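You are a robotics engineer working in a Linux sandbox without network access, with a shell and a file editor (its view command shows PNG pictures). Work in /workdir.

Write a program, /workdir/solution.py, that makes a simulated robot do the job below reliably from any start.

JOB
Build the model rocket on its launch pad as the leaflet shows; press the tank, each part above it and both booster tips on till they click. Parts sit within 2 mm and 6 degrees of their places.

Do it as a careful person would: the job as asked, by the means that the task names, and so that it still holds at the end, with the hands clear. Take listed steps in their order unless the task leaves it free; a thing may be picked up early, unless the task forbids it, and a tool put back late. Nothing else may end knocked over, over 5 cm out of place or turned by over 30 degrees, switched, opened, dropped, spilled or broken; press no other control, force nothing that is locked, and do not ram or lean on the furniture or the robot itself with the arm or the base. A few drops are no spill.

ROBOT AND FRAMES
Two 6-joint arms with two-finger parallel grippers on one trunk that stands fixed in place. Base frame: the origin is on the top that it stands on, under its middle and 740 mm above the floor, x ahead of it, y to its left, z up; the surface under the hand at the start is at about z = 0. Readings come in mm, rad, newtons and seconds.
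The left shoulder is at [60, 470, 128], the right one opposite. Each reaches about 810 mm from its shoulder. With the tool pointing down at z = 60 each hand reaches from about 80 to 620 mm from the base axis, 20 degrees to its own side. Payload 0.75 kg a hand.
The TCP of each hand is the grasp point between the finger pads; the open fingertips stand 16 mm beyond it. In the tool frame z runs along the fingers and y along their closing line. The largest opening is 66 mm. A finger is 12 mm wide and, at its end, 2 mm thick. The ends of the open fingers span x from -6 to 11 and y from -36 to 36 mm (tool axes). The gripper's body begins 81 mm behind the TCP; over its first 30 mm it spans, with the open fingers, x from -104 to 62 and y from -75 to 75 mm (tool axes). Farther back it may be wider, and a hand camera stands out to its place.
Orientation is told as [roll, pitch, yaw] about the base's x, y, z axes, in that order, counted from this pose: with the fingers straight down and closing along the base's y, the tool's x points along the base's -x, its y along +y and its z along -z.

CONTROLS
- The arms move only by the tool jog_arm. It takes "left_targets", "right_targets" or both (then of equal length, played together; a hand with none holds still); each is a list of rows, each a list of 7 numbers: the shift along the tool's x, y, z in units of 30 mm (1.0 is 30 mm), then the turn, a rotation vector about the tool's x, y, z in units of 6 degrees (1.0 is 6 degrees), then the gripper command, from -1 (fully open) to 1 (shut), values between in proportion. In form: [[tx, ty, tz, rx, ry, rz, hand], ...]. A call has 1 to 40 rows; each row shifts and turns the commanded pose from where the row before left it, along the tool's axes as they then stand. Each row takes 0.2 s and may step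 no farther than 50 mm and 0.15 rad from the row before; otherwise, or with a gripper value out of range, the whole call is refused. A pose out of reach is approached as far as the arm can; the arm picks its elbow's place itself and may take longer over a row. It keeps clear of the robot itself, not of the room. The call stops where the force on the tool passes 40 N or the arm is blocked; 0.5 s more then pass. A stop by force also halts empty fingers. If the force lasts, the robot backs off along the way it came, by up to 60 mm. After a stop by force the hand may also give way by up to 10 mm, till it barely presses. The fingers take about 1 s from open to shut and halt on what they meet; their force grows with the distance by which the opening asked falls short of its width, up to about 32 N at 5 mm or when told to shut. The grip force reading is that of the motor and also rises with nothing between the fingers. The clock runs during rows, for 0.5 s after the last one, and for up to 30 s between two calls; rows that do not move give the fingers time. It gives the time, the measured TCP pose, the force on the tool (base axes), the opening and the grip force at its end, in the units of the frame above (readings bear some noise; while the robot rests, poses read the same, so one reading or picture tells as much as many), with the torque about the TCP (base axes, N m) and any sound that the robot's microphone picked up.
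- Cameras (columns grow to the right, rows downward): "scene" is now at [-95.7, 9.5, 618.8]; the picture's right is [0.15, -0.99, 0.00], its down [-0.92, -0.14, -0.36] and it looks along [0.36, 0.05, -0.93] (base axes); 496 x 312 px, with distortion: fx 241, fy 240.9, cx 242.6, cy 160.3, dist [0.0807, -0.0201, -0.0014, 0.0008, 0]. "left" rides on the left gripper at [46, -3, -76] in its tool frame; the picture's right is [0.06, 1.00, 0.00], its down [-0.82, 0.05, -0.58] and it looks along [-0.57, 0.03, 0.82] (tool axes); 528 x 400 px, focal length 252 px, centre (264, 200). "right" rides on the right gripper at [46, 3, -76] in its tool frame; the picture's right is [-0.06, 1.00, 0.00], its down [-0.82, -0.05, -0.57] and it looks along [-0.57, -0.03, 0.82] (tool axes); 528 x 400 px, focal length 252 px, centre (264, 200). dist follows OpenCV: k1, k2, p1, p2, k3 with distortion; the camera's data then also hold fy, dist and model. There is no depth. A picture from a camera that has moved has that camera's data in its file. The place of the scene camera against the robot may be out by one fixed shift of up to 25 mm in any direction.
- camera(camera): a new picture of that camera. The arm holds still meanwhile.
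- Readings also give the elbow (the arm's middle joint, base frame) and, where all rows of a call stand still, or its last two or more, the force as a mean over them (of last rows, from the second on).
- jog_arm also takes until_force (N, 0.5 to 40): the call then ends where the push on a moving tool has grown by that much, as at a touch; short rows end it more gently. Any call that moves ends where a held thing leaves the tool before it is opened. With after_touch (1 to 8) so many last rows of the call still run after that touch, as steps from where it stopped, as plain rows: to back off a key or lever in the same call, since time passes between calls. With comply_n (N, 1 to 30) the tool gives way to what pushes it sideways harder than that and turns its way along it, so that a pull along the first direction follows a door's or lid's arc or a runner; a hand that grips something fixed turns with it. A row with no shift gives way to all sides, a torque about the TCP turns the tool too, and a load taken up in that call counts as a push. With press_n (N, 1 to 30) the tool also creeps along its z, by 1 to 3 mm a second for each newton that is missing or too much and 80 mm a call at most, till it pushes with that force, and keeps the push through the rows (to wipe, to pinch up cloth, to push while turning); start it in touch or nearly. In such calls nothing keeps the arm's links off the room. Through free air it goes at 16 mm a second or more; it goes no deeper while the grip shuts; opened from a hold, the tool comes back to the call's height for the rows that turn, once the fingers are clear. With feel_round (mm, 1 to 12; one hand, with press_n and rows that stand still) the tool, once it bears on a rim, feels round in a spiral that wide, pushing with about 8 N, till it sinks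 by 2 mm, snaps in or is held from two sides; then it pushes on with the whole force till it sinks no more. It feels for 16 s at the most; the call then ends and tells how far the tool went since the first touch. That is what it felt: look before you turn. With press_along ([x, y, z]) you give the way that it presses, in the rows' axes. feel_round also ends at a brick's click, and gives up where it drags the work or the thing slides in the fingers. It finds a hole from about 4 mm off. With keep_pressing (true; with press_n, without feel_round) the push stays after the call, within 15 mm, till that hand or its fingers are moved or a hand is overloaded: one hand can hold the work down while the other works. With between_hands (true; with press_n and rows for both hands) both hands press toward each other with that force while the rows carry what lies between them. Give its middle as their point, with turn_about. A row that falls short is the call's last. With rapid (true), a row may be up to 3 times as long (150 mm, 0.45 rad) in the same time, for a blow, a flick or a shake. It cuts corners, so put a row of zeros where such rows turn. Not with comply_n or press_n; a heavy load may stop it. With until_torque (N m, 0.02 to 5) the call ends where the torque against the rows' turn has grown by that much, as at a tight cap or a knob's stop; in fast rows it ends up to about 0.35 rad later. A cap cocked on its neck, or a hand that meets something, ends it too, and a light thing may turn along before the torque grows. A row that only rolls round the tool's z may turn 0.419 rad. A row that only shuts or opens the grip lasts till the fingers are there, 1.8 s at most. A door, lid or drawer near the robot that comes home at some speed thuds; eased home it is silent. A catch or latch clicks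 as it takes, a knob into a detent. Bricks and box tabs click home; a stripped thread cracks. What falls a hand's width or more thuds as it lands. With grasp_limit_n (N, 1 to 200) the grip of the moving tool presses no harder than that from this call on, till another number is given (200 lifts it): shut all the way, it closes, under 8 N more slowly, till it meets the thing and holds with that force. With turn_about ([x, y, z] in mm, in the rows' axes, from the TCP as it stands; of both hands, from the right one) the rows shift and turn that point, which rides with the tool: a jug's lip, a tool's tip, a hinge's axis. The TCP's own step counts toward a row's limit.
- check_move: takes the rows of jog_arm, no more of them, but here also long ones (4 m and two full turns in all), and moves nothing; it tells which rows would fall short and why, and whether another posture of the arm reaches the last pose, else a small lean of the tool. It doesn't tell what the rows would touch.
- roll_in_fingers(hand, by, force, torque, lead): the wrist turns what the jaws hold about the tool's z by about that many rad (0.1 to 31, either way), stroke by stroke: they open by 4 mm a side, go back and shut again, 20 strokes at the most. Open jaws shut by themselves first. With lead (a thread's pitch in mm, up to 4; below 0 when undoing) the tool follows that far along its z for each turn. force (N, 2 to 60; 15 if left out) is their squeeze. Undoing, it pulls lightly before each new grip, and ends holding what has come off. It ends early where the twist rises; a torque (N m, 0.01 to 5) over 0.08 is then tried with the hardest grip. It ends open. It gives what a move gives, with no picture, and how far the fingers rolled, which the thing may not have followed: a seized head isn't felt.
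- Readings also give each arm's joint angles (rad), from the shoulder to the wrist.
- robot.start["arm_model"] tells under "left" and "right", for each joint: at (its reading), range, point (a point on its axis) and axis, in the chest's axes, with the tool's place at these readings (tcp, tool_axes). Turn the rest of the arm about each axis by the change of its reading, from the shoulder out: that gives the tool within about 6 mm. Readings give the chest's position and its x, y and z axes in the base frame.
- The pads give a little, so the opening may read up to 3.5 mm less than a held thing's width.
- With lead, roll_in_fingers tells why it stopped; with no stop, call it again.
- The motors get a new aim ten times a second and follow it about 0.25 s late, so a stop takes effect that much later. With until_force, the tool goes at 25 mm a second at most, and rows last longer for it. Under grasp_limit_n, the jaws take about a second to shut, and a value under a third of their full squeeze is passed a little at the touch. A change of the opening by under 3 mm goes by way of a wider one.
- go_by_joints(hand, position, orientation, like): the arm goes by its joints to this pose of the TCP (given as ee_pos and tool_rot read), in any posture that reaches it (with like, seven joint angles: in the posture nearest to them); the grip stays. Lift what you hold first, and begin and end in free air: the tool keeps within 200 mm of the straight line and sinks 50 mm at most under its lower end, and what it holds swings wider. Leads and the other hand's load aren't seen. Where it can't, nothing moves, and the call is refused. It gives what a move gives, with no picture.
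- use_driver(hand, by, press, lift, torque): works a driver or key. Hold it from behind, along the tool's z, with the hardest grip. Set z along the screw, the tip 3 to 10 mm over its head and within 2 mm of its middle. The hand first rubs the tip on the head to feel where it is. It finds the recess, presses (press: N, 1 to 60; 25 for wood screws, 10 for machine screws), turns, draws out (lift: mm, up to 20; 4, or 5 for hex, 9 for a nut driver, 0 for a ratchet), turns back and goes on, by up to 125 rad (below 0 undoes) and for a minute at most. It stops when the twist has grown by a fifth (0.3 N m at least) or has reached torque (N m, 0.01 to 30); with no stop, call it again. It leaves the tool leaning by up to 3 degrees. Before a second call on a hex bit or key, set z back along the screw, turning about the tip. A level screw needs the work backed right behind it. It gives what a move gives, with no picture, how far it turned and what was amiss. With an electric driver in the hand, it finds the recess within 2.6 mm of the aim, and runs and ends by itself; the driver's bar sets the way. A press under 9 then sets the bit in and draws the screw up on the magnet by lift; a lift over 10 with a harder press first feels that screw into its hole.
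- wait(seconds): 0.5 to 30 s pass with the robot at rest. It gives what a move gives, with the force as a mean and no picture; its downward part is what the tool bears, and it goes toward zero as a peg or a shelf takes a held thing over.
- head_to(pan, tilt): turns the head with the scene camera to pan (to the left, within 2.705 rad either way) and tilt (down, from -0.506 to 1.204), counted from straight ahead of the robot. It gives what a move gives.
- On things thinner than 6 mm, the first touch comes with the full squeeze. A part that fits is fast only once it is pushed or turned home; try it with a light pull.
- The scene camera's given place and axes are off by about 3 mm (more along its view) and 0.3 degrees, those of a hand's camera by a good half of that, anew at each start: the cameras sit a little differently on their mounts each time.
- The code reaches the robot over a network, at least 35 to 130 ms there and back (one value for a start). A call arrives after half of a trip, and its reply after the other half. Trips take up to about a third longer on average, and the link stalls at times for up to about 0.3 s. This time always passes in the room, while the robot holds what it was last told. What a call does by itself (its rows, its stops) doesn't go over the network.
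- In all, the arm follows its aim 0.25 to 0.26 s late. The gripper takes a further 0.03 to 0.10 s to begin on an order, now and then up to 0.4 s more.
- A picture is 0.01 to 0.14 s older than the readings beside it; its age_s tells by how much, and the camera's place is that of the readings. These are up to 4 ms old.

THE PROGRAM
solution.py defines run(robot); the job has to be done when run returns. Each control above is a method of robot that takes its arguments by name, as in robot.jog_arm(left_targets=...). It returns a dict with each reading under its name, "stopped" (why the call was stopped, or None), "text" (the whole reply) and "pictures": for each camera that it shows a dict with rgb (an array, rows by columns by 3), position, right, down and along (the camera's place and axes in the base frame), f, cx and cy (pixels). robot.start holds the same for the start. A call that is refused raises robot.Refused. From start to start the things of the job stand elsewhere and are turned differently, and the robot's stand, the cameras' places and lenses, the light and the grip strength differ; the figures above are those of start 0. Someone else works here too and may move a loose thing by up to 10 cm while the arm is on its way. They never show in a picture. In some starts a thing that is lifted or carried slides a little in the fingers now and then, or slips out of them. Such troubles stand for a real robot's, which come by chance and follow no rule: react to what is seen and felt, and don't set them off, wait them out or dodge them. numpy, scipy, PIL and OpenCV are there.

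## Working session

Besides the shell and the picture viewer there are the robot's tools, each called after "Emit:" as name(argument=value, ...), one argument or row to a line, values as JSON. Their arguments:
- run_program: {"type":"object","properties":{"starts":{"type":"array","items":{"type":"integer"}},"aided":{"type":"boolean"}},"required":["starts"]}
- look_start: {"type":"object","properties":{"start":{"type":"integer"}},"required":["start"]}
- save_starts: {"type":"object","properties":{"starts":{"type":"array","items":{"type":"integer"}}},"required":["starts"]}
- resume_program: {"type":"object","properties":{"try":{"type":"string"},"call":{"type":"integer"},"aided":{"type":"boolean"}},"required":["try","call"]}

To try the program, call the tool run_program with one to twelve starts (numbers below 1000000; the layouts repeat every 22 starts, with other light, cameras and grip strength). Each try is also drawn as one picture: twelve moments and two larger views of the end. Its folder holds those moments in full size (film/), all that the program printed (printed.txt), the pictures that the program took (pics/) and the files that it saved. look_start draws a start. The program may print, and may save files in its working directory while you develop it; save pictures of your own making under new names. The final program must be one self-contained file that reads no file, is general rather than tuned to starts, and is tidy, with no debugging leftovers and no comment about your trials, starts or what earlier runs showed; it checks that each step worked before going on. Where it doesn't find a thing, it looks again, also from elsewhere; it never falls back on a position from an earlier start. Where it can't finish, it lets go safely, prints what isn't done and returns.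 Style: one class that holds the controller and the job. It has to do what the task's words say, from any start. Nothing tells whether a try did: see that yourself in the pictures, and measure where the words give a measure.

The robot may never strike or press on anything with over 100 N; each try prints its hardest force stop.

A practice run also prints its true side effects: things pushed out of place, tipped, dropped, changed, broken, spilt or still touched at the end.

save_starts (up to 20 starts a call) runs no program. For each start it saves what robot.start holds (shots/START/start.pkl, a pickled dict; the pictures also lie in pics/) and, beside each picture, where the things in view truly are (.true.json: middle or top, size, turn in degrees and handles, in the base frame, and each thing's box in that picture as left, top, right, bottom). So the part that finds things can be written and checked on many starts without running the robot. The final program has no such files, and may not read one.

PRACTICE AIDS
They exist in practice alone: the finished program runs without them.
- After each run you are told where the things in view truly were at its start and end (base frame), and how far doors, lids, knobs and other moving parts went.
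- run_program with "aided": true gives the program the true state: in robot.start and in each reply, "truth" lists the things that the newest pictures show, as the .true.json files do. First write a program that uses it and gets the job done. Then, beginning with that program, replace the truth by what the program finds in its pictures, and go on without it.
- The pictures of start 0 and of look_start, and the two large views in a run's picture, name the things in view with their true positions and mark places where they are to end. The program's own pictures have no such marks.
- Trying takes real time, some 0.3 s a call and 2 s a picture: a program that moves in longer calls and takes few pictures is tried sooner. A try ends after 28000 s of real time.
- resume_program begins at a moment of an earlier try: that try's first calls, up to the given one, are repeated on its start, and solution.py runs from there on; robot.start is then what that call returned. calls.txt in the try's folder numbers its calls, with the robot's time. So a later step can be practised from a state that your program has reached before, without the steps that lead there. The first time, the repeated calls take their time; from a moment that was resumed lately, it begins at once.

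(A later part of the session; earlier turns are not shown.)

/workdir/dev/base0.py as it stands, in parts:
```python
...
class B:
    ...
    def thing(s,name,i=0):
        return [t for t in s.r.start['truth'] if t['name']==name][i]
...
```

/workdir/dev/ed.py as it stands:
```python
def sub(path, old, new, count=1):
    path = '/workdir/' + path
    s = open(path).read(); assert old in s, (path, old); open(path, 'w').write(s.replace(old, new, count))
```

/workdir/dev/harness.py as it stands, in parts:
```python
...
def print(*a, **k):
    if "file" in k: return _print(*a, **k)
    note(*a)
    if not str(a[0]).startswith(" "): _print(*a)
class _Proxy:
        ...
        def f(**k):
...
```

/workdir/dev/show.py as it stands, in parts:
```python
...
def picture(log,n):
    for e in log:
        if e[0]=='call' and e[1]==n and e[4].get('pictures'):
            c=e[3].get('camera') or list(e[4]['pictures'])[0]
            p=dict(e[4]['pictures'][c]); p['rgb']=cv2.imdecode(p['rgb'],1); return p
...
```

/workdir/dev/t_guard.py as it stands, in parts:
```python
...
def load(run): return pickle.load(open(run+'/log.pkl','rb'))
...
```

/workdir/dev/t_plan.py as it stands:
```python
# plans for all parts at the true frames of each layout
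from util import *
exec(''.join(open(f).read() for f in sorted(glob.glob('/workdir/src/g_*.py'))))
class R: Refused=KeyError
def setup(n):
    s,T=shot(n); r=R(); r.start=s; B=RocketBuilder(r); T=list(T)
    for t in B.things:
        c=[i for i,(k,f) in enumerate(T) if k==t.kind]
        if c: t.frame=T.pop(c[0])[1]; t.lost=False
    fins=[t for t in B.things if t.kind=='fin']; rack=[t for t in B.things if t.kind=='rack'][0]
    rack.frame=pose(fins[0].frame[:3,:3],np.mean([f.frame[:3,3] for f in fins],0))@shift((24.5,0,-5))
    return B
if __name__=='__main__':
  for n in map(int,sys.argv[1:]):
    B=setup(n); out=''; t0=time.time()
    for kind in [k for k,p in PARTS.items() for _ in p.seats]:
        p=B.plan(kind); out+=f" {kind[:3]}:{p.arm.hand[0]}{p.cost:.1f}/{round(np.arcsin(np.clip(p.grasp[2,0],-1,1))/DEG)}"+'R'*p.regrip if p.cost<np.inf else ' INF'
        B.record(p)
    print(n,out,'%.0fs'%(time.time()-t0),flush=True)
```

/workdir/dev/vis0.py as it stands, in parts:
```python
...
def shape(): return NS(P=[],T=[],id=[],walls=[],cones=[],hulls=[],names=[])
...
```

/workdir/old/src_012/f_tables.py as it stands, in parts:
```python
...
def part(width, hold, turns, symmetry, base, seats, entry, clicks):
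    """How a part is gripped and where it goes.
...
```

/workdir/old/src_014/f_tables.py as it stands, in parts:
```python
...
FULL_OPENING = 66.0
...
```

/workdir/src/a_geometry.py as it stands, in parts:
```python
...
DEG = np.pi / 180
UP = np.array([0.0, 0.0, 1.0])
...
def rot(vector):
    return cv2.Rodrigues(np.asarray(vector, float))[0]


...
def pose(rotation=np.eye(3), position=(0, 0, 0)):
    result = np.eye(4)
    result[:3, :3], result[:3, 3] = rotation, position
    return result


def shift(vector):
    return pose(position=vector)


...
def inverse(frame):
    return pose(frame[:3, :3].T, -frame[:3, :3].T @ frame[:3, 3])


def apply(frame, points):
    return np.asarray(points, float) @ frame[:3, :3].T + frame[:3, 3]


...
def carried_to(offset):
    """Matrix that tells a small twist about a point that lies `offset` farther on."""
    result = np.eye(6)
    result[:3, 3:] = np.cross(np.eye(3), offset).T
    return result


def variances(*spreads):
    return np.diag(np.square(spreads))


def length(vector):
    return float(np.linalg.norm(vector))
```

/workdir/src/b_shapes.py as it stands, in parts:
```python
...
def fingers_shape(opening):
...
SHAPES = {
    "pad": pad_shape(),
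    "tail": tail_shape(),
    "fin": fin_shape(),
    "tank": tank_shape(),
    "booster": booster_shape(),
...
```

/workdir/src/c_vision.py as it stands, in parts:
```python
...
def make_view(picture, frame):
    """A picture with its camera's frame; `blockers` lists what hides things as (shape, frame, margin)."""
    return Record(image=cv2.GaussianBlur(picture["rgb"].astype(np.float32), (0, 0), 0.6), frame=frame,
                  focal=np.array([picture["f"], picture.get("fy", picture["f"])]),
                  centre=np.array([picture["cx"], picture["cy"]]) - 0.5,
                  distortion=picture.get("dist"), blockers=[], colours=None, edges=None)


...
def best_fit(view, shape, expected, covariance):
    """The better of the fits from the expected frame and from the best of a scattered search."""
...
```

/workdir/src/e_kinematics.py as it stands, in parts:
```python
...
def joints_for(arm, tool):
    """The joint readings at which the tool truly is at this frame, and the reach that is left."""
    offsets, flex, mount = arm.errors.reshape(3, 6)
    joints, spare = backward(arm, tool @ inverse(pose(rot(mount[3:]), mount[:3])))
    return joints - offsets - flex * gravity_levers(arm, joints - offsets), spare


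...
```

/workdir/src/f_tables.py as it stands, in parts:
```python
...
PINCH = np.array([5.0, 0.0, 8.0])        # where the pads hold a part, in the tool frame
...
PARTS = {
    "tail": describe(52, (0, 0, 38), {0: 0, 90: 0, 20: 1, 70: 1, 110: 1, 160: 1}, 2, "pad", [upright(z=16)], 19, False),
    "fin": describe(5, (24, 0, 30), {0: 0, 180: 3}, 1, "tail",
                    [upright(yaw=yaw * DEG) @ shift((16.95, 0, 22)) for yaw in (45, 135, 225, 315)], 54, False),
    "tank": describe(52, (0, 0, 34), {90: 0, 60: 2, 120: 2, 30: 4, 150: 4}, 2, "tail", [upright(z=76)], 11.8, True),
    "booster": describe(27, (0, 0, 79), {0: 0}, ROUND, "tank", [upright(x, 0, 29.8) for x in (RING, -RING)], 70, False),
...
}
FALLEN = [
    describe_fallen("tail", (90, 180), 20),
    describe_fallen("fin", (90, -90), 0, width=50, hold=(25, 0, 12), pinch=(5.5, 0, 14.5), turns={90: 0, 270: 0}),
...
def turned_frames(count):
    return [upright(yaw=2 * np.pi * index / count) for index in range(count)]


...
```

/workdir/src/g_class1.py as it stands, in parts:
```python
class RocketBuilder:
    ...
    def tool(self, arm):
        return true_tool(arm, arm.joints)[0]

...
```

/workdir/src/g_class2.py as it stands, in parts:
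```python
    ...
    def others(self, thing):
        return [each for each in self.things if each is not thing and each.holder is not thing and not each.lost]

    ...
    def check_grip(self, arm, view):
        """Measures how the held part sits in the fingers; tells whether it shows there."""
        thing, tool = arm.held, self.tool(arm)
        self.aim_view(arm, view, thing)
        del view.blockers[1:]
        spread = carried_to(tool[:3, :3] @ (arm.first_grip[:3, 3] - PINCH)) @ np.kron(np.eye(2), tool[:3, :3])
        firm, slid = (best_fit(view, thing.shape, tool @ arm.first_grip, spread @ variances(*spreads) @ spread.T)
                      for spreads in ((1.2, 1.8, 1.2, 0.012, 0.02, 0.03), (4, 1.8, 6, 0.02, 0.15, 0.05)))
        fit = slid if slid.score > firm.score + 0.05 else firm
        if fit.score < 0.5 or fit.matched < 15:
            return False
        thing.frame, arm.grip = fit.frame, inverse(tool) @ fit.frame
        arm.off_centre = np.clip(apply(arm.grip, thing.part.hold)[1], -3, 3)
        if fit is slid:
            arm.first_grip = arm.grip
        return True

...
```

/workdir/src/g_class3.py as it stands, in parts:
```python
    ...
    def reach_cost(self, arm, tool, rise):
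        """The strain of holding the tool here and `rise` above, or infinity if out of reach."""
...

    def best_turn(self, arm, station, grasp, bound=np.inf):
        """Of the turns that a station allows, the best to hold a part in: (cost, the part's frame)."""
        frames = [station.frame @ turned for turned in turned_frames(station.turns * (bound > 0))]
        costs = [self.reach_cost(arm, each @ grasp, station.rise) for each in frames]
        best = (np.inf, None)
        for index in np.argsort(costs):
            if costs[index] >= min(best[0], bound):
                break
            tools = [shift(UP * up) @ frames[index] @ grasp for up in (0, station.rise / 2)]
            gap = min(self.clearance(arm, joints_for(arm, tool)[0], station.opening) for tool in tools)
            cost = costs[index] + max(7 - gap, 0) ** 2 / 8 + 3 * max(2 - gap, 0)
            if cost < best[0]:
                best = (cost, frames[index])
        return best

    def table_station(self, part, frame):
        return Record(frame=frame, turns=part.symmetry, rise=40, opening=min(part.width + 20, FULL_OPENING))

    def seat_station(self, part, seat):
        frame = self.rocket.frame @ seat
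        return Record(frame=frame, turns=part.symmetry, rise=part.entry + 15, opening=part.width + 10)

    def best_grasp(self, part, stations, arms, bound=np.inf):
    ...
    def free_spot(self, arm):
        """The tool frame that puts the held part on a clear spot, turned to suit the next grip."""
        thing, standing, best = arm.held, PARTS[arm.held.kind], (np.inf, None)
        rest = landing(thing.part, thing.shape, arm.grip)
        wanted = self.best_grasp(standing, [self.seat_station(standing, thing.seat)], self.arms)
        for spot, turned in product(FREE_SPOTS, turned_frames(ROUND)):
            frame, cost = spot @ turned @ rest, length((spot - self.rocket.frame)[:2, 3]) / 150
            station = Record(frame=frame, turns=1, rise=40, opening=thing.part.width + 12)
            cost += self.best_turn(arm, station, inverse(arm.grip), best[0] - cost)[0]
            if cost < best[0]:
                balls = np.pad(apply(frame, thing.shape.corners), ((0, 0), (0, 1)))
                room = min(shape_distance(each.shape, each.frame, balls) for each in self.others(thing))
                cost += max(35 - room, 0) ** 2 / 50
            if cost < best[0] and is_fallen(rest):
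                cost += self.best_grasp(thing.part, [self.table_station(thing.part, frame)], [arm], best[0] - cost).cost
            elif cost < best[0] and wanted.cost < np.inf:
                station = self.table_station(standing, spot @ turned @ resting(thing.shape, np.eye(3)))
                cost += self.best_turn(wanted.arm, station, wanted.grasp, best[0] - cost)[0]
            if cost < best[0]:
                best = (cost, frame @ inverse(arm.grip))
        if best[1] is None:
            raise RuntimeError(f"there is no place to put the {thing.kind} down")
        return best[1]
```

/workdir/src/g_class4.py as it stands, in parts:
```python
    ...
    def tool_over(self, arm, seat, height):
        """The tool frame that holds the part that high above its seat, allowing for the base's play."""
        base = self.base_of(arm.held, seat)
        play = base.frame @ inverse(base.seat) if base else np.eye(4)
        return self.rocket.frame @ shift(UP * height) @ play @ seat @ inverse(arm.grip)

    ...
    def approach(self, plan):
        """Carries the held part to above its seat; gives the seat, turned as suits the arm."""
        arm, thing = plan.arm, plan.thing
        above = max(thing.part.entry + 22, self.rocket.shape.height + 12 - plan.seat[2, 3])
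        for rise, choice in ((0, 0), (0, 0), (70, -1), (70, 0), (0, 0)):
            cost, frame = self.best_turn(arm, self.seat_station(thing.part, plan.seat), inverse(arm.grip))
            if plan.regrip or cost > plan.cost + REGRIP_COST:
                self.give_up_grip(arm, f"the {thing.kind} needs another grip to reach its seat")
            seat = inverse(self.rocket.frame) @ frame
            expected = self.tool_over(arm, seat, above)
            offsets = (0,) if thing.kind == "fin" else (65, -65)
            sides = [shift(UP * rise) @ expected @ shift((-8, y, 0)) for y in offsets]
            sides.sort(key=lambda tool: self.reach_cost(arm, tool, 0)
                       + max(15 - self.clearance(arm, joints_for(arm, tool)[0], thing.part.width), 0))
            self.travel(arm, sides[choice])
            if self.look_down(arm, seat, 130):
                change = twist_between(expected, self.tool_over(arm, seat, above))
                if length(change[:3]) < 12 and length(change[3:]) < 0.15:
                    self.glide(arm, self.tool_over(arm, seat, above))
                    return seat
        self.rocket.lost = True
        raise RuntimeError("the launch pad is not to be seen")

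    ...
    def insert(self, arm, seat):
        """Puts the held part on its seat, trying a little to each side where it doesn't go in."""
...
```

View /workdir/pics/show_raw.png

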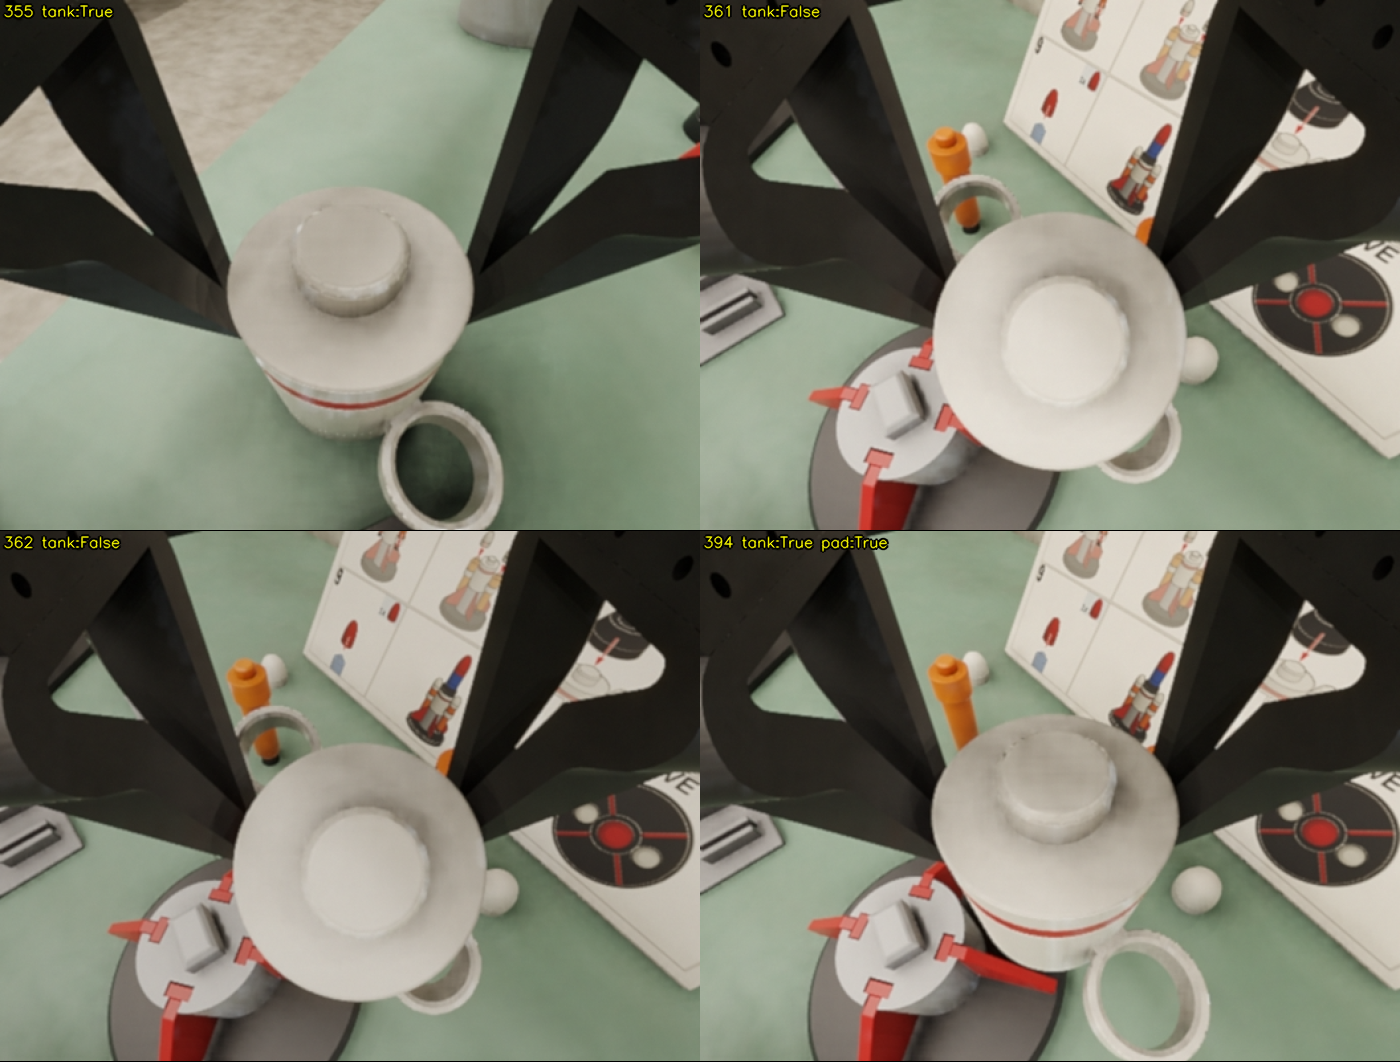

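```bash
cd /workdir/dev; cat > t_swing.py <<'E'
from util import *
G=pickle.load(open('/tmp/grips.pkl','rb'))
def check(g,prior):
    kind=g['kind']
    p=dict(g['pic']); p['rgb']=cv2.imdecode(p['rgb'],1); v=make_view(p,g['cam']); tool=g['tool']; v.blockers=[(fingers_shape(g['width']),tool,2.0)]
    def fit_from(tilt,spreads):
        grip = pose(rot((0, tilt, 0)), PINCH) @ shift(-PINCH) @ prior
        spread = carried_to(tool[:3, :3] @ (grip[:3, 3] - PINCH)) @ np.kron(np.eye(2), tool[:3, :3])
        return best_fit(v, SHAPES[kind], tool @ grip, spread @ variances(*spreads) @ spread.T)
    L=(4, 1.8, 6, 0.02, 0.15, 0.05)
    return [fit_from(0,(1.2, 1.8, 1.2, 0.012, 0.02, 0.03))]+[fit_from(t,L) for t in (0,.3,-.3,.6,-.6)]
def err(g,f,true): 
    R=inverse(g['tool'])@f.frame; return length(R[:3,3]-true[:3,3])
for g in G:
    if not g['ok']:
        print(g['run'],g['n'],g['kind'],[f"{f.score:.2f}/{f.matched:.0f}/{np.arcsin((inverse(g['tool'])@f.frame)[0,2])/DEG:.0f}" for f in check(g,g['held'][1])])
rng=np.random.default_rng(int(sys.argv[1]))
for kind in list(PARTS)[int(sys.argv[1])::2]:
    Q=[g for g in G if g['kind']==kind and g['ok']]
    for i in rng.choice(len(Q),8,replace=False):
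        g=Q[i]; t=rng.choice([0,.25,-.25,.45,-.45,.65,-.65]); true=g['held'][1]
        prior=shift(rng.normal(0,1,3)*(2,.3,2))@pose(rot((0, t, 0)), PINCH) @ shift(-PINCH) @ true
        print(kind,t,' '.join(f"{f.score:.2f}/{f.matched:.0f}/{err(g,f,true):.0f}" for f in check(g,prior)))
E
python t_swing.py 0 > /tmp/o1 & python t_swing.py 1 > /tmp/o2; wait; cat /tmp/o1 /tmp/o2
```

```text
017_start48 233 tank ['0.24/86/1', '0.43/122/5', '0.48/137/5', '0.74/157/29', '0.29/86/-43', '0.74/156/29']
021_start70 361 tank ['0.21/72/0', '0.36/107/1', '0.41/113/3', '0.71/148/29', '0.26/84/-37', '0.71/148/29']
021_start70 362 tank ['0.20/67/0', '0.35/104/2', '0.41/114/3', '0.71/148/29', '0.22/71/-49', '0.71/147/29']
tail 0.65 0.33/117/23 0.36/126/15 0.31/62/26 0.82/286/0 0.33/76/37 0.82/286/0
tail -0.45 0.37/74/25 0.77/282/0 0.78/284/0 0.41/82/28 0.78/284/0 0.37/98/39
tail 0.0 0.83/310/0 0.83/310/0 0.84/310/0 0.83/310/0 0.83/310/0 0.55/188/5
tail 0.0 0.73/269/0 0.73/269/0 0.73/269/0 0.73/269/0 0.37/139/6 0.73/270/0
tail -0.25 0.47/121/16 0.75/273/0 0.75/273/0 0.53/194/2 0.75/273/0 0.38/74/35
tail 0.65 0.31/107/24 0.82/301/0 0.27/57/33 0.82/301/0 0.26/50/45 0.82/301/0
tail -0.25 0.53/138/15 0.82/303/0 0.82/303/0 0.82/303/0 0.82/303/0 0.39/114/34
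tail -0.65 0.31/62/27 0.42/86/17 0.81/294/0 0.33/111/43 0.81/294/0 0.25/91/43
tank 0.45 0.27/84/17 0.78/276/0 0.38/141/19 0.78/276/0 0.30/78/25 0.41/149/6
tank -0.25 0.36/88/5 0.72/258/0 0.72/258/0 0.37/134/4 0.72/257/0 0.29/98/40
tank -0.25 0.53/143/12 0.49/143/10 0.76/269/0 0.45/140/7 0.76/269/0 0.47/104/36
tank 0.65 0.25/77/19 0.32/109/7 0.32/80/28 0.72/252/0 0.33/69/28 0.72/250/0
tank -0.65 0.33/75/27 0.33/78/25 0.78/266/0 0.48/146/36 0.78/266/0 0.32/103/38
tank 0.65 0.34/116/19 0.35/122/3 0.35/77/29 0.76/266/0 0.32/73/35 0.77/270/0
tank -0.65 0.31/69/22 0.44/104/6 0.76/256/0 0.31/107/52 0.77/256/0 0.32/110/54
tank -0.25 0.49/142/12 0.76/269/0 0.76/269/0 0.41/138/4 0.76/269/0 0.40/92/44
tip -0.65 0.68/25/7 0.74/33/6 0.75/35/6 0.70/25/11 0.71/34/1 0.54/20/11
tip -0.25 0.70/29/4 0.78/30/7 0.82/30/1 0.75/33/8 0.64/27/3 0.67/24/9
tip 0.45 0.46/17/3 0.68/30/6 0.57/23/11 0.83/30/1 0.49/18/6 0.83/30/0
tip 0.0 0.77/28/0 0.79/28/1 0.80/27/2 0.78/33/3 0.66/29/12 0.73/34/9
tip 0.65 0.41/25/13 0.62/31/8 0.49/28/14 0.62/32/8 0.41/24/17 0.79/39/1
tip -0.25 0.43/18/2 0.80/31/0 0.80/31/0 0.79/35/2 0.82/32/1 0.67/30/5
tip 0.25 0.47/17/3 0.82/30/1 0.54/25/14 0.82/31/0 0.48/19/10 0.75/38/0
tip 0.0 0.84/34/0 0.85/35/1 0.87/35/1 0.84/34/0 0.86/34/1 0.78/32/6
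upper stage 0.0 0.74/97/0 0.74/97/0 0.74/97/0 0.74/97/0 0.35/43/7 0.74/97/0
upper stage 0.65 0.31/35/13 0.43/42/6 0.44/58/30 0.72/103/0 0.36/50/25 0.72/103/0
upper stage 0.25 0.42/51/2 0.72/97/0 0.47/57/6 0.72/97/0 0.41/53/30 0.72/98/0
upper stage 0.45 0.38/48/5 0.78/125/0 0.46/58/4 0.78/125/0 0.37/48/14 0.78/125/0
upper stage 0.0 0.77/76/0 0.78/77/0 0.77/77/0 0.77/76/1 0.81/81/1 0.63/92/14
upper stage 0.0 0.79/105/0 0.79/105/0 0.79/105/0 0.78/104/0 0.50/43/2 0.43/63/6
upper stage 0.45 0.37/47/11 0.51/69/1 0.40/35/14 0.80/116/0 0.35/48/30 0.80/116/0
upper stage -0.25 0.50/72/5 0.85/129/0 0.85/128/0 0.85/129/0 0.85/128/0 0.48/47/19
017_start48 233 tank ['0.24/86/1', '0.43/122/5', '0.48/137/5', '0.74/157/29', '0.29/86/-43', '0.74/156/29']
021_start70 361 tank ['0.21/72/0', '0.36/107/1', '0.41/113/3', '0.71/148/29', '0.26/84/-37', '0.71/148/29']
021_start70 362 tank ['0.20/67/0', '0.35/104/2', '0.41/114/3', '0.71/148/29', '0.22/71/-49', '0.71/147/29']
fin -0.25 0.53/54/8 0.82/70/1 0.87/69/6 0.84/62/4 0.86/66/0 0.49/34/28
fin 0.65 0.45/29/22 0.47/26/22 0.38/30/16 0.45/39/9 0.55/19/37 0.84/69/0
fin 0.45 0.48/34/19 0.87/66/0 0.57/36/16 0.87/66/0 0.54/22/29 0.80/66/15
fin -0.65 0.50/50/26 0.77/90/15 0.77/90/15 0.74/82/19 0.85/63/0 0.45/41/51
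fin 0.25 0.38/32/12 0.82/64/4 0.48/31/9 0.80/64/4 0.47/32/23 0.85/73/1
fin 0.0 0.85/70/0 0.85/70/0 0.72/38/3 0.85/70/0 0.61/30/21 0.81/68/7
fin 0.65 0.42/27/25 0.50/38/17 0.58/25/29 0.85/76/3 0.65/23/37 0.85/73/0
fin 0.45 0.49/49/21 0.86/79/12 0.62/66/13 0.85/74/9 0.62/37/18 0.85/75/9
booster -0.25 0.44/64/12 0.78/121/0 0.79/121/0 0.78/121/0 0.79/122/0 0.54/56/50
booster 0.65 0.35/46/47 0.47/75/10 0.42/38/78 0.77/120/0 0.43/36/92 0.78/120/0
booster 0.65 0.34/45/50 0.47/76/10 0.47/44/92 0.78/122/0 0.39/35/83 0.78/122/0
booster 0.65 0.39/51/50 0.41/66/11 0.41/43/77 0.71/114/0 0.40/40/94 0.71/114/0
booster 0.65 0.36/36/47 0.42/67/16 0.43/38/83 0.75/116/0 0.42/37/79 0.76/116/0
booster -0.65 0.55/57/51 0.60/60/35 0.76/109/0 0.45/62/69 0.76/109/0 0.43/49/72
booster -0.65 0.44/46/47 0.52/55/42 0.85/128/0 0.43/30/76 0.85/128/0 0.46/52/79
booster 0.25 0.48/64/21 0.81/84/1 0.47/79/54 0.80/67/0 0.34/53/65 0.80/62/1
adapter -0.65 0.30/53/3 0.74/150/0 0.74/150/0 0.46/96/3 0.74/150/0 0.43/86/4
adapter -0.65 0.31/53/9 0.59/122/1 0.73/150/0 0.47/96/3 0.73/150/0 0.49/101/3
adapter 0.25 0.42/81/1 0.77/155/0 0.77/155/0 0.77/155/0 0.39/47/5 0.77/155/0
adapter 0.0 0.77/156/0 0.77/156/0 0.77/154/0 0.77/156/0 0.77/156/0 0.77/157/0
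adapter -0.45 0.35/54/5 0.76/154/0 0.76/154/0 0.76/154/0 0.76/154/0 0.45/93/3
adapter -0.25 0.42/82/4 0.77/141/0 0.77/142/0 0.77/141/0 0.77/141/0 0.39/79/5
adapter -0.45 0.40/63/3 0.76/155/0 0.77/155/0 0.77/155/0 0.77/155/0 0.47/97/3
adapter 0.0 0.78/151/0 0.78/151/0 0.78/151/0 0.78/152/0 0.37/64/3 0.78/152/0
nose 0.65 0.39/28/10 0.85/63/1 0.44/29/7 0.87/55/1 0.40/34/23 0.87/52/1
nose 0.0 0.81/60/0 0.81/60/0 0.81/60/0 0.81/59/0 0.81/60/0 0.49/18/10
nose -0.45 0.51/18/8 0.69/45/7 0.83/56/0 0.53/39/23 0.84/54/0 0.63/44/21
nose 0.65 0.28/20/8 0.66/43/0 0.24/30/22 0.68/43/0 0.30/39/17 0.68/43/0
nose 0.25 0.43/26/3 0.78/47/0 0.76/47/0 0.75/47/0 0.39/32/14 0.78/46/0
nose -0.25 0.45/34/1 0.71/52/0 0.72/52/0 0.53/19/11 0.72/52/0 0.51/37/23
nose -0.45 0.57/37/2 0.65/25/11 0.73/49/0 0.59/21/11 0.73/49/0 0.59/46/27
nose -0.45 0.46/35/4 0.58/44/5 0.76/56/0 0.51/18/10 0.76/54/0 0.42/29/29
```

```bash
cd /workdir/dev; (python t_plan.py $(seq 0 9) > /tmp/p0a) & python t_plan.py $(seq 10 19) > /tmp/p0b; wait; cd ..; cat > /tmp/e.py <<'E'
import sys; sys.path.insert(0,'dev')
from ed import sub
sub('src/f_tables.py','''}
FALLEN = [''','''}
PARTS["fin"].leans |= {-10: 2, -20: 1.5, -30: 1.5}       # these hide the foot of its bar from the camera
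FALLEN = [''')
sub('src/g_class2.py','''        spread = carried_to(tool[:3, :3] @ (arm.first_grip[:3, 3] - PINCH)) @ np.kron(np.eye(2), tool[:3, :3])
        firm, slid = (best_fit(view, thing.shape, tool @ arm.first_grip, spread @ variances(*spreads) @ spread.T)
                      for spreads in ((1.2, 1.8, 1.2, 0.012, 0.02, 0.03), (4, 1.8, 6, 0.02, 0.15, 0.05)))
        fit = slid''','''
        def fit_from(swing, *spreads):
            grip = pose(rot((0, swing, 0)), PINCH) @ shift(-PINCH) @ arm.first_grip
            lever = carried_to(tool[:3, :3] @ (grip[:3, 3] - PINCH)) @ np.kron(np.eye(2), tool[:3, :3])
            return best_fit(view, thing.shape, tool @ grip, lever @ variances(*spreads) @ lever.T)

        firm = fit_from(0, 1.2, 1.8, 1.2, 0.012, 0.02, 0.03)
        swings = (0,) if firm.score > 0.6 else (0, 0.3, -0.3, 0.6, -0.6)
        slid = max((fit_from(swing, 4, 1.8, 6, 0.02, 0.15, 0.05) for swing in swings), key=lambda fit: fit.score)
        fit = slid''')
sub('src/g_class3.py','''    def best_turn(self, arm, station, grasp, bound=np.inf):
        """Of the turns that a station allows, the best to hold a part in: (cost, the part's frame)."""
        frames = [station.frame @ turned for turned in turned_frames(station.turns * (bound > 0))]
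        costs = [self.reach_cost(arm, each @ grasp, station.rise) for each in frames]
''','''    def sight_cost(self, arm, tool, station):
        """The drawback of having the station's landmark beyond the upper edge of the hand's picture."""
        _, down, along = apply(inverse(shift(UP * station.rise) @ tool @ arm.camera), station.landmark)
        return 40 * max(np.arctan2(-down, along) - 0.63, 0)

    def best_turn(self, arm, station, grasp, bound=np.inf):
        """Of the turns that a station allows, the best to hold a part in: (cost, the part's frame)."""
        frames = [station.frame @ turned for turned in turned_frames(station.turns * (bound > 0))]
        costs = [self.reach_cost(arm, each @ grasp, station.rise) for each in frames]
        if station.landmark is not None:
            costs = [cost + self.sight_cost(arm, each @ grasp, station) for cost, each in zip(costs, frames)]
''')
sub('src/g_class3.py','''        return Record(frame=frame, turns=part.symmetry, rise=40, opening=min(part.width + 20, FULL_OPENING))
''','''        opening = min(part.width + 20, FULL_OPENING)
        return Record(frame=frame, turns=part.symmetry, rise=40, opening=opening, landmark=None)
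''')
sub('src/g_class3.py','''        frame = self.rocket.frame @ seat
        return Record(frame=frame, turns=part.symmetry, rise=part.entry + 15, opening=part.width + 10)
''','''        frame, top = self.rocket.frame @ seat, apply(self.rocket.frame, UP * self.rocket.shape.height)
        return Record(frame=frame, turns=part.symmetry, rise=part.entry + 15, opening=part.width + 10, landmark=top)
''')
sub('src/g_class3.py','''opening=thing.part.width + 12)
''','''opening=thing.part.width + 12, landmark=None)
''')
sub('src/g_class3.py','''for each in self.others(thing))''','''for each in self.things if each is not thing)''')
sub('src/g_class4.py','''        self.rocket.lost = True
        raise''','''        arm.mishaps.append(joints_for(arm, self.tool_over(arm, seat, 0))[0])
        self.rocket.lost = True
        raise''')
E
python /tmp/e.py; cd dev; (python t_plan.py $(seq 0 9) > /tmp/p1a) & python t_plan.py $(seq 10 19) > /tmp/p1b; wait; paste -d'\n' <(cat /tmp/p0a /tmp/p0b) <(cat /tmp/p1a /tmp/p1b)
```

```text
0  tai:r0.1/0 fin:l0.6/10 fin:l0.7/10 fin:l0.7/0 fin:l1.0/0 tan:r2.1/0 boo:l0.9/0 boo:l1.6/-10 tip:l0.4/0 tip:l0.6/-10 ada:r0.3/0 upp:r0.0/0 nos:r1.2/20 13s
0  tai:r0.1/0 fin:l0.8/0 fin:l0.8/0 fin:l1.0/0 fin:l1.0/0 tan:r2.1/0 boo:l0.9/0 boo:r2.7/-30 tip:l0.4/0 tip:l0.6/-10 ada:r0.3/0 upp:r0.0/0 nos:r1.2/20 9s
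1  tai:r0.2/0 fin:l0.5/0 fin:l0.3/10 fin:l0.5/10 fin:l1.0/10 tan:r2.1/0 boo:r0.9/0 boo:l1.0/0 tip:l0.4/0 tip:l0.5/-10 ada:r0.5/0 upp:r0.2/-10 nos:r1.1/10 14s
1  tai:r0.2/0 fin:l0.4/0 fin:l0.5/0 fin:l0.8/0 fin:l2.6/20 tan:r2.1/0 boo:r0.9/0 boo:l1.0/0 tip:l0.4/0 tip:l0.5/-10 ada:r0.5/0 upp:r0.2/-10 nos:r1.1/10 11s
2  tai:r0.0/0 fin:l0.6/10 fin:l0.8/10 fin:r1.5/10 fin:l1.9/0 tan:r2.0/0 boo:l1.1/-10 boo:r2.4/-30 tip:l0.5/0 tip:l1.8/20 ada:r0.3/0 upp:r0.0/0 nos:r0.3/0 16s
2  tai:r0.0/0 fin:l0.9/0 fin:l1.0/0 fin:r1.6/0 fin:l1.9/0 tan:r2.0/0 boo:l1.1/-10 boo:r2.4/-30 tip:l0.5/0 tip:l1.8/20 ada:r0.3/0 upp:r0.0/0 nos:r0.3/0 13s
3  tai:r0.0/0 fin:l0.5/0 fin:l0.5/0 fin:l0.5/10 fin:l0.7/10 tan:r2.0/0 boo:l0.9/0 boo:r0.9/0 tip:l0.4/0 tip:l0.5/-10 ada:r0.3/0 upp:r0.2/-10 nos:r0.5/-10 17s
3  tai:r0.0/0 fin:l0.5/0 fin:l0.5/0 fin:l0.7/0 fin:l0.9/0 tan:r2.0/0 boo:l0.9/0 boo:r0.9/0 tip:l0.4/0 tip:l0.5/-10 ada:r0.3/0 upp:r0.2/-10 nos:r0.5/-10 10s
4  tai:r0.0/0 fin:l0.4/10 fin:l0.6/10 fin:l0.8/10 fin:l2.5/0 tan:r4.1/0 boo:l0.9/0 boo:l1.1/-10 tip:r0.4/0 tip:l0.4/0 ada:r0.4/-10 upp:r0.2/-10 nos:r0.7/-10 13s
4  tai:r0.0/0 fin:l0.6/0 fin:l0.8/0 fin:l1.1/0 fin:l2.5/0 tan:r4.1/0 boo:l0.9/0 boo:r1.2/-10 tip:r0.4/0 tip:l0.4/0 ada:r0.4/-10 upp:r0.2/-10 nos:r0.7/-10 12s
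5  tai:r0.1/0 fin:l0.6/10 fin:l0.7/10 fin:l1.8/0 fin:l5.2/-10 tan:r2.6/0 boo:r1.3/-10 boo:l2.2/10 tip:l1.1/-10 tip:l1.7/20 ada:r0.3/0 upp:r0.1/0 nos:r0.5/-10 17s
5  tai:r0.1/0 fin:l0.8/0 fin:l0.9/0 fin:l1.8/0 fin:l6.2/-10 tan:r2.6/0 boo:r1.3/-10 boo:l2.2/10 tip:l1.1/-10 tip:l1.7/20 ada:r0.3/0 upp:r0.1/0 nos:r0.5/-10 17s
6  tai:r0.0/0 fin:l0.8/10 fin:l1.1/10 fin:r1.7/10 fin:l8.6/0R tan:r2.1/0 boo:l1.5/-10 boo:r1.7/-20 tip:r0.5/0 tip:r0.5/-10 ada:r0.3/0 upp:r0.0/0 nos:r0.3/0 15s
6  tai:r0.0/0 fin:l1.4/0 fin:l1.8/0 fin:r2.0/0 fin:l8.9/0R tan:r2.1/0 boo:l1.5/-10 boo:r1.7/-20 tip:r0.5/0 tip:r0.5/-10 ada:r0.3/0 upp:r0.0/0 nos:r0.3/0 14s
7  tai:r0.1/0 fin:l0.6/10 fin:l0.7/10 fin:l0.7/0 fin:l0.8/0 tan:r2.0/0 boo:l0.9/0 boo:l1.5/-10 tip:r0.4/0 tip:r0.5/-10 ada:l0.4/0 upp:l0.2/-10 nos:r0.5/-10 9s
7  tai:r0.1/0 fin:l0.7/0 fin:l0.8/0 fin:l0.9/0 fin:l1.0/0 tan:r2.0/0 boo:l0.9/0 boo:l3.0/-10 tip:r0.4/0 tip:r0.5/-10 ada:l0.4/0 upp:l0.2/-10 nos:r0.5/-10 10s
8  tai:r0.1/0 fin:l0.5/10 fin:l0.8/0 fin:l0.8/10 fin:l1.3/0 tan:r2.0/0 boo:r1.1/0 boo:l1.4/0 tip:r0.5/0 tip:l0.5/0 ada:l0.5/-10 upp:r0.3/10 nos:r0.5/0 10s
8  tai:r0.1/0 fin:l0.7/0 fin:l0.8/0 fin:l0.9/0 fin:l1.3/0 tan:r2.0/0 boo:r1.1/0 boo:l1.4/0 tip:r0.5/0 tip:l0.5/0 ada:l0.5/-10 upp:r0.3/10 nos:r0.5/0 9s
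9  tai:r0.0/0 fin:l0.6/10 fin:l0.7/10 fin:l0.8/0 fin:l1.2/0 tan:r2.0/0 boo:l1.8/-10 boo:l12.3/0 tip:r0.4/0 tip:l0.4/0 ada:r0.3/0 upp:l0.2/-10 nos:r0.6/-10 21s
9  tai:r0.0/0 fin:l0.7/0 fin:l0.8/0 fin:l1.0/0 fin:l1.2/0 tan:r2.0/0 boo:r1.8/-20 boo:l12.3/0 tip:r0.4/0 tip:l0.4/0 ada:r0.3/0 upp:l0.2/-10 nos:r0.6/-10 22s
10  tai:r0.0/0 fin:l0.6/10 fin:l0.7/0 fin:l0.7/10 fin:l0.8/0 tan:r2.0/0 boo:l0.9/0 boo:l1.5/-10 tip:r0.4/0 tip:l1.5/20 ada:l0.4/0 upp:r0.4/10 nos:r0.5/-10 18s
10  tai:r0.0/0 fin:l0.7/0 fin:l0.8/0 fin:l0.8/0 fin:l0.8/0 tan:r2.0/0 boo:l0.9/0 boo:r2.5/-30 tip:r0.4/0 tip:l1.5/20 ada:l0.4/0 upp:r0.4/10 nos:r0.5/-10 13s
11  tai:r0.0/0 fin:l0.4/10 fin:l0.5/10 fin:l0.5/0 fin:l1.3/20 tan:r2.0/0 boo:l1.0/0 boo:l1.1/-10 tip:l0.4/0 tip:l0.5/0 ada:l0.3/0 upp:r0.2/-10 nos:r0.8/-10 11s
11  tai:r0.0/0 fin:l0.5/0 fin:l0.5/0 fin:l0.7/0 fin:l2.8/20 tan:r2.0/0 boo:l0.9/0 boo:l1.4/0 tip:l0.4/0 tip:l0.5/0 ada:l0.3/0 upp:r0.2/-10 nos:r0.8/-10 10s
12  tai:r0.1/0 fin:l0.5/0 fin:l0.6/10 fin:l0.6/0 fin:l0.7/10 tan:r1.8/0 boo:l1.2/0 boo:l1.4/0 tip:l0.5/0 tip:l1.2/10 ada:r0.3/0 upp:r0.1/0 nos:r0.5/-10 20s
12  tai:r0.1/0 fin:l0.5/0 fin:l0.6/0 fin:l0.8/0 fin:l0.9/0 tan:r1.8/0 boo:l1.2/0 boo:l1.4/0 tip:l0.5/0 tip:l1.2/10 ada:r0.3/0 upp:r0.1/0 nos:r0.5/-10 15s
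13  tai:r0.2/-10 fin:l0.4/10 fin:l0.4/0 fin:l0.4/10 fin:l1.2/10 tan:r3.1/-10 boo:l1.0/0 boo:l1.1/-10 tip:l0.4/0 tip:r1.2/-10 ada:r1.0/-20 upp:r0.7/-20 nos:r1.3/-20 15s
13  tai:r0.2/-10 fin:l0.4/0 fin:l0.5/0 fin:l0.6/0 fin:l1.6/0 tan:r3.1/-10 boo:l1.0/0 boo:l1.3/0 tip:l0.4/0 tip:r1.2/-10 ada:r1.0/-20 upp:r0.7/-20 nos:r1.3/-20 9s
14  tai:r0.1/0 fin:l0.5/10 fin:l0.8/0 fin:l1.3/0 fin:l4.3/30 tan:r1.9/0 boo:l1.3/0 boo:l1.8/-10 tip:l0.5/0 tip:r0.6/0 ada:r0.4/-10 upp:r0.2/-10 nos:r0.6/-10 15s
14  tai:r0.1/0 fin:l0.7/0 fin:l0.8/0 fin:l1.3/0 fin:l5.8/30 tan:r1.9/0 boo:l1.3/0 boo:l2.1/0 tip:l0.5/0 tip:r0.6/0 ada:r0.4/-10 upp:r0.2/-10 nos:r0.6/-10 15s
15  tai:r0.4/-10 fin:l0.4/10 fin:l0.5/10 fin:l0.6/10 fin:l0.9/10 tan:r4.3/10 boo:l0.9/0 boo:l0.9/0 tip:l0.4/0 tip:r0.5/-10 ada:l0.3/0 upp:r0.8/-20 nos:l0.4/0 13s
15  tai:r0.4/-10 fin:l0.6/0 fin:l0.7/0 fin:l0.9/0 fin:l1.1/0 tan:r4.3/10 boo:l0.9/0 boo:l0.9/0 tip:l0.4/0 tip:r0.5/-10 ada:l0.3/0 upp:r0.8/-20 nos:l0.4/0 13s
16  tai:r0.0/0 fin:l0.6/10 fin:l0.7/10 fin:l0.8/0 fin:l1.1/0 tan:r2.0/0 boo:l1.7/0 boo:l1.8/-10 tip:r0.4/0 tip:l0.5/-10 ada:r0.6/-10 upp:r0.0/0 nos:r0.5/-10 12s
16  tai:r0.0/0 fin:l0.8/0 fin:l0.8/0 fin:l0.9/0 fin:l1.1/0 tan:r2.0/0 boo:l1.7/0 boo:l3.2/-10 tip:r0.4/0 tip:l0.5/-10 ada:r0.6/-10 upp:r0.0/0 nos:r0.5/-10 12s
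17  tai:r0.1/0 fin:r0.5/10 fin:r0.9/10 fin:r1.2/0 fin:l4.5/-20 tan:r2.7/10 boo:r1.2/-10 boo:r2.2/-20 tip:r0.5/0 tip:l2.8/-30 ada:r0.3/0 upp:r0.2/10 nos:r0.3/0 13s
17  tai:r0.1/0 fin:r0.6/0 fin:r1.2/0 fin:r1.4/0 fin:l4.5/-20 tan:r2.7/10 boo:r1.2/-10 boo:r2.4/-20 tip:r0.5/0 tip:l2.8/-30 ada:r0.3/0 upp:r0.2/10 nos:r0.3/0 15s
18  tai:r0.0/0 fin:l0.6/0 fin:l0.6/10 fin:l0.7/0 fin:l0.8/10 tan:l2.0/0 boo:l0.9/0 boo:l1.2/-10 tip:l0.4/0 tip:r0.4/0 ada:r0.3/0 upp:r0.4/10 nos:r0.5/-10 8s
18  tai:r0.0/0 fin:l0.6/0 fin:l0.7/0 fin:l0.9/0 fin:l1.0/0 tan:l2.0/0 boo:l0.9/0 boo:l2.2/0 tip:l0.4/0 tip:r0.4/0 ada:r0.3/0 upp:r0.4/10 nos:r0.5/-10 9s
19  tai:r0.0/0 fin:l0.7/10 fin:l0.7/10 fin:l1.0/0 fin:l1.1/0 tan:r1.9/0 boo:l0.9/0 boo:l1.8/-10 tip:l0.4/0 tip:r0.4/0 ada:r0.3/0 upp:r0.0/0 nos:r0.5/-10 8s
19  tai:r0.0/0 fin:l0.9/0 fin:l0.9/0 fin:l1.0/0 fin:l1.1/0 tan:r1.9/0 boo:l0.9/0 boo:l3.3/-10 tip:l0.4/0 tip:r0.4/0 ada:r0.3/0 upp:r0.0/0 nos:r0.5/-10 10s
```

```bash
cd /workdir/dev; python - <<'E'
import pickle,numpy as np
R=[r for r in pickle.load(open('/tmp/sight.pkl','rb')) if r[2]=='booster' and 0.66<r[3]<0.95]
seen=set()
for r in sorted(R,key=lambda r:r[3]):
    if r[0]=='021_start56' and (r[0],round(r[3],2)) in seen: continue
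    seen.add((r[0],round(r[3],2)))
    print(r[0],r[1],'ang %.3f side %.2f'%(np.arctan(r[3]),r[4]),r[5],'%.0f'%r[6],'lean %.0f r %.0f'%(r[7],r[8]))
E
```

```text
021_start58 285 ang 0.589 side 0.11 True 234 lean -0 r 40
021_start52 292 ang 0.599 side -0.01 True 258 lean -1 r 41
017_start36 285 ang 0.600 side -0.01 True 249 lean -0 r 40
017_start33 304 ang 0.614 side -0.00 True 248 lean 0 r 41
015_start15 295 ang 0.614 side 0.00 True 247 lean 0 r 42
021_start59 350 ang 0.616 side 0.03 True 242 lean 0 r 41
021_start60 321 ang 0.629 side -0.40 True 332 lean 10 r 64
021_start59 347 ang 0.629 side 0.47 True 392 lean 0 r 80
015_start15 292 ang 0.641 side 0.46 True 414 lean 0 r 81
015_start16 326 ang 0.642 side 0.05 True 164 lean 10 r 39
017_start33 300 ang 0.643 side 0.49 True 433 lean 0 r 83
021_start60 328 ang 0.644 side 0.02 True 168 lean 10 r 38
015_start34 273 ang 0.650 side 0.00 True 189 lean 10 r 40
015_start22 293 ang 0.654 side 0.01 True 162 lean 10 r 41
017_start27 306 ang 0.654 side -0.03 True 175 lean 10 r 41
017_start41 297 ang 0.654 side 0.07 True 176 lean 10 r 41
015_start18 418 ang 0.655 side 0.06 True 164 lean 10 r 40
015_start18 400 ang 0.655 side 0.07 True 163 lean 10 r 40
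015_start16 322 ang 0.656 side -0.44 True 301 lean 10 r 68
021_start66 331 ang 0.659 side 0.06 True 179 lean 10 r 41
021_start52 289 ang 0.661 side 0.45 True 427 lean -0 r 79
021_start57 281 ang 0.662 side 0.04 True 153 lean 10 r 41
021_start47 449 ang 0.668 side 0.05 True 170 lean 10 r 41
021_start58 282 ang 0.668 side -0.38 True 335 lean -0 r 71
017_start29 413 ang 0.671 side 0.03 True 159 lean 10 r 41
021_start45 339 ang 0.672 side 0.04 True 166 lean 10 r 40
017_start40 313 ang 0.676 side 0.02 True 179 lean 10 r 42
017_start41 294 ang 0.677 side -0.43 True 298 lean 10 r 72
021_start45 354 ang 0.679 side 0.04 True 166 lean 10 r 42
015_start23 330 ang 0.681 side 0.06 True 164 lean 10 r 42
017_start36 282 ang 0.691 side -0.47 True 404 lean -0 r 84
015_start34 269 ang 0.702 side 0.56 True 281 lean 10 r 84
017_start27 303 ang 0.706 side -0.54 True 267 lean 10 r 82
015_start22 290 ang 0.719 side 0.53 True 245 lean 10 r 81
015_start18 396 ang 0.721 side 0.58 True 268 lean 10 r 81
015_start23 326 ang 0.723 side 0.55 True 262 lean 10 r 79
017_start29 410 ang 0.724 side 0.54 True 235 lean 10 r 80
021_start47 446 ang 0.725 side 0.57 True 245 lean 10 r 83
021_start66 327 ang 0.727 side 0.54 True 254 lean 10 r 80
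017_start40 310 ang 0.735 side 0.57 True 247 lean 10 r 85
021_start45 336 ang 0.736 side 0.54 True 224 lean 10 r 81
017_start24 318 ang 0.737 side -0.05 True 73 lean 20 r 41
021_start57 278 ang 0.748 side -0.50 True 212 lean 10 r 81
```

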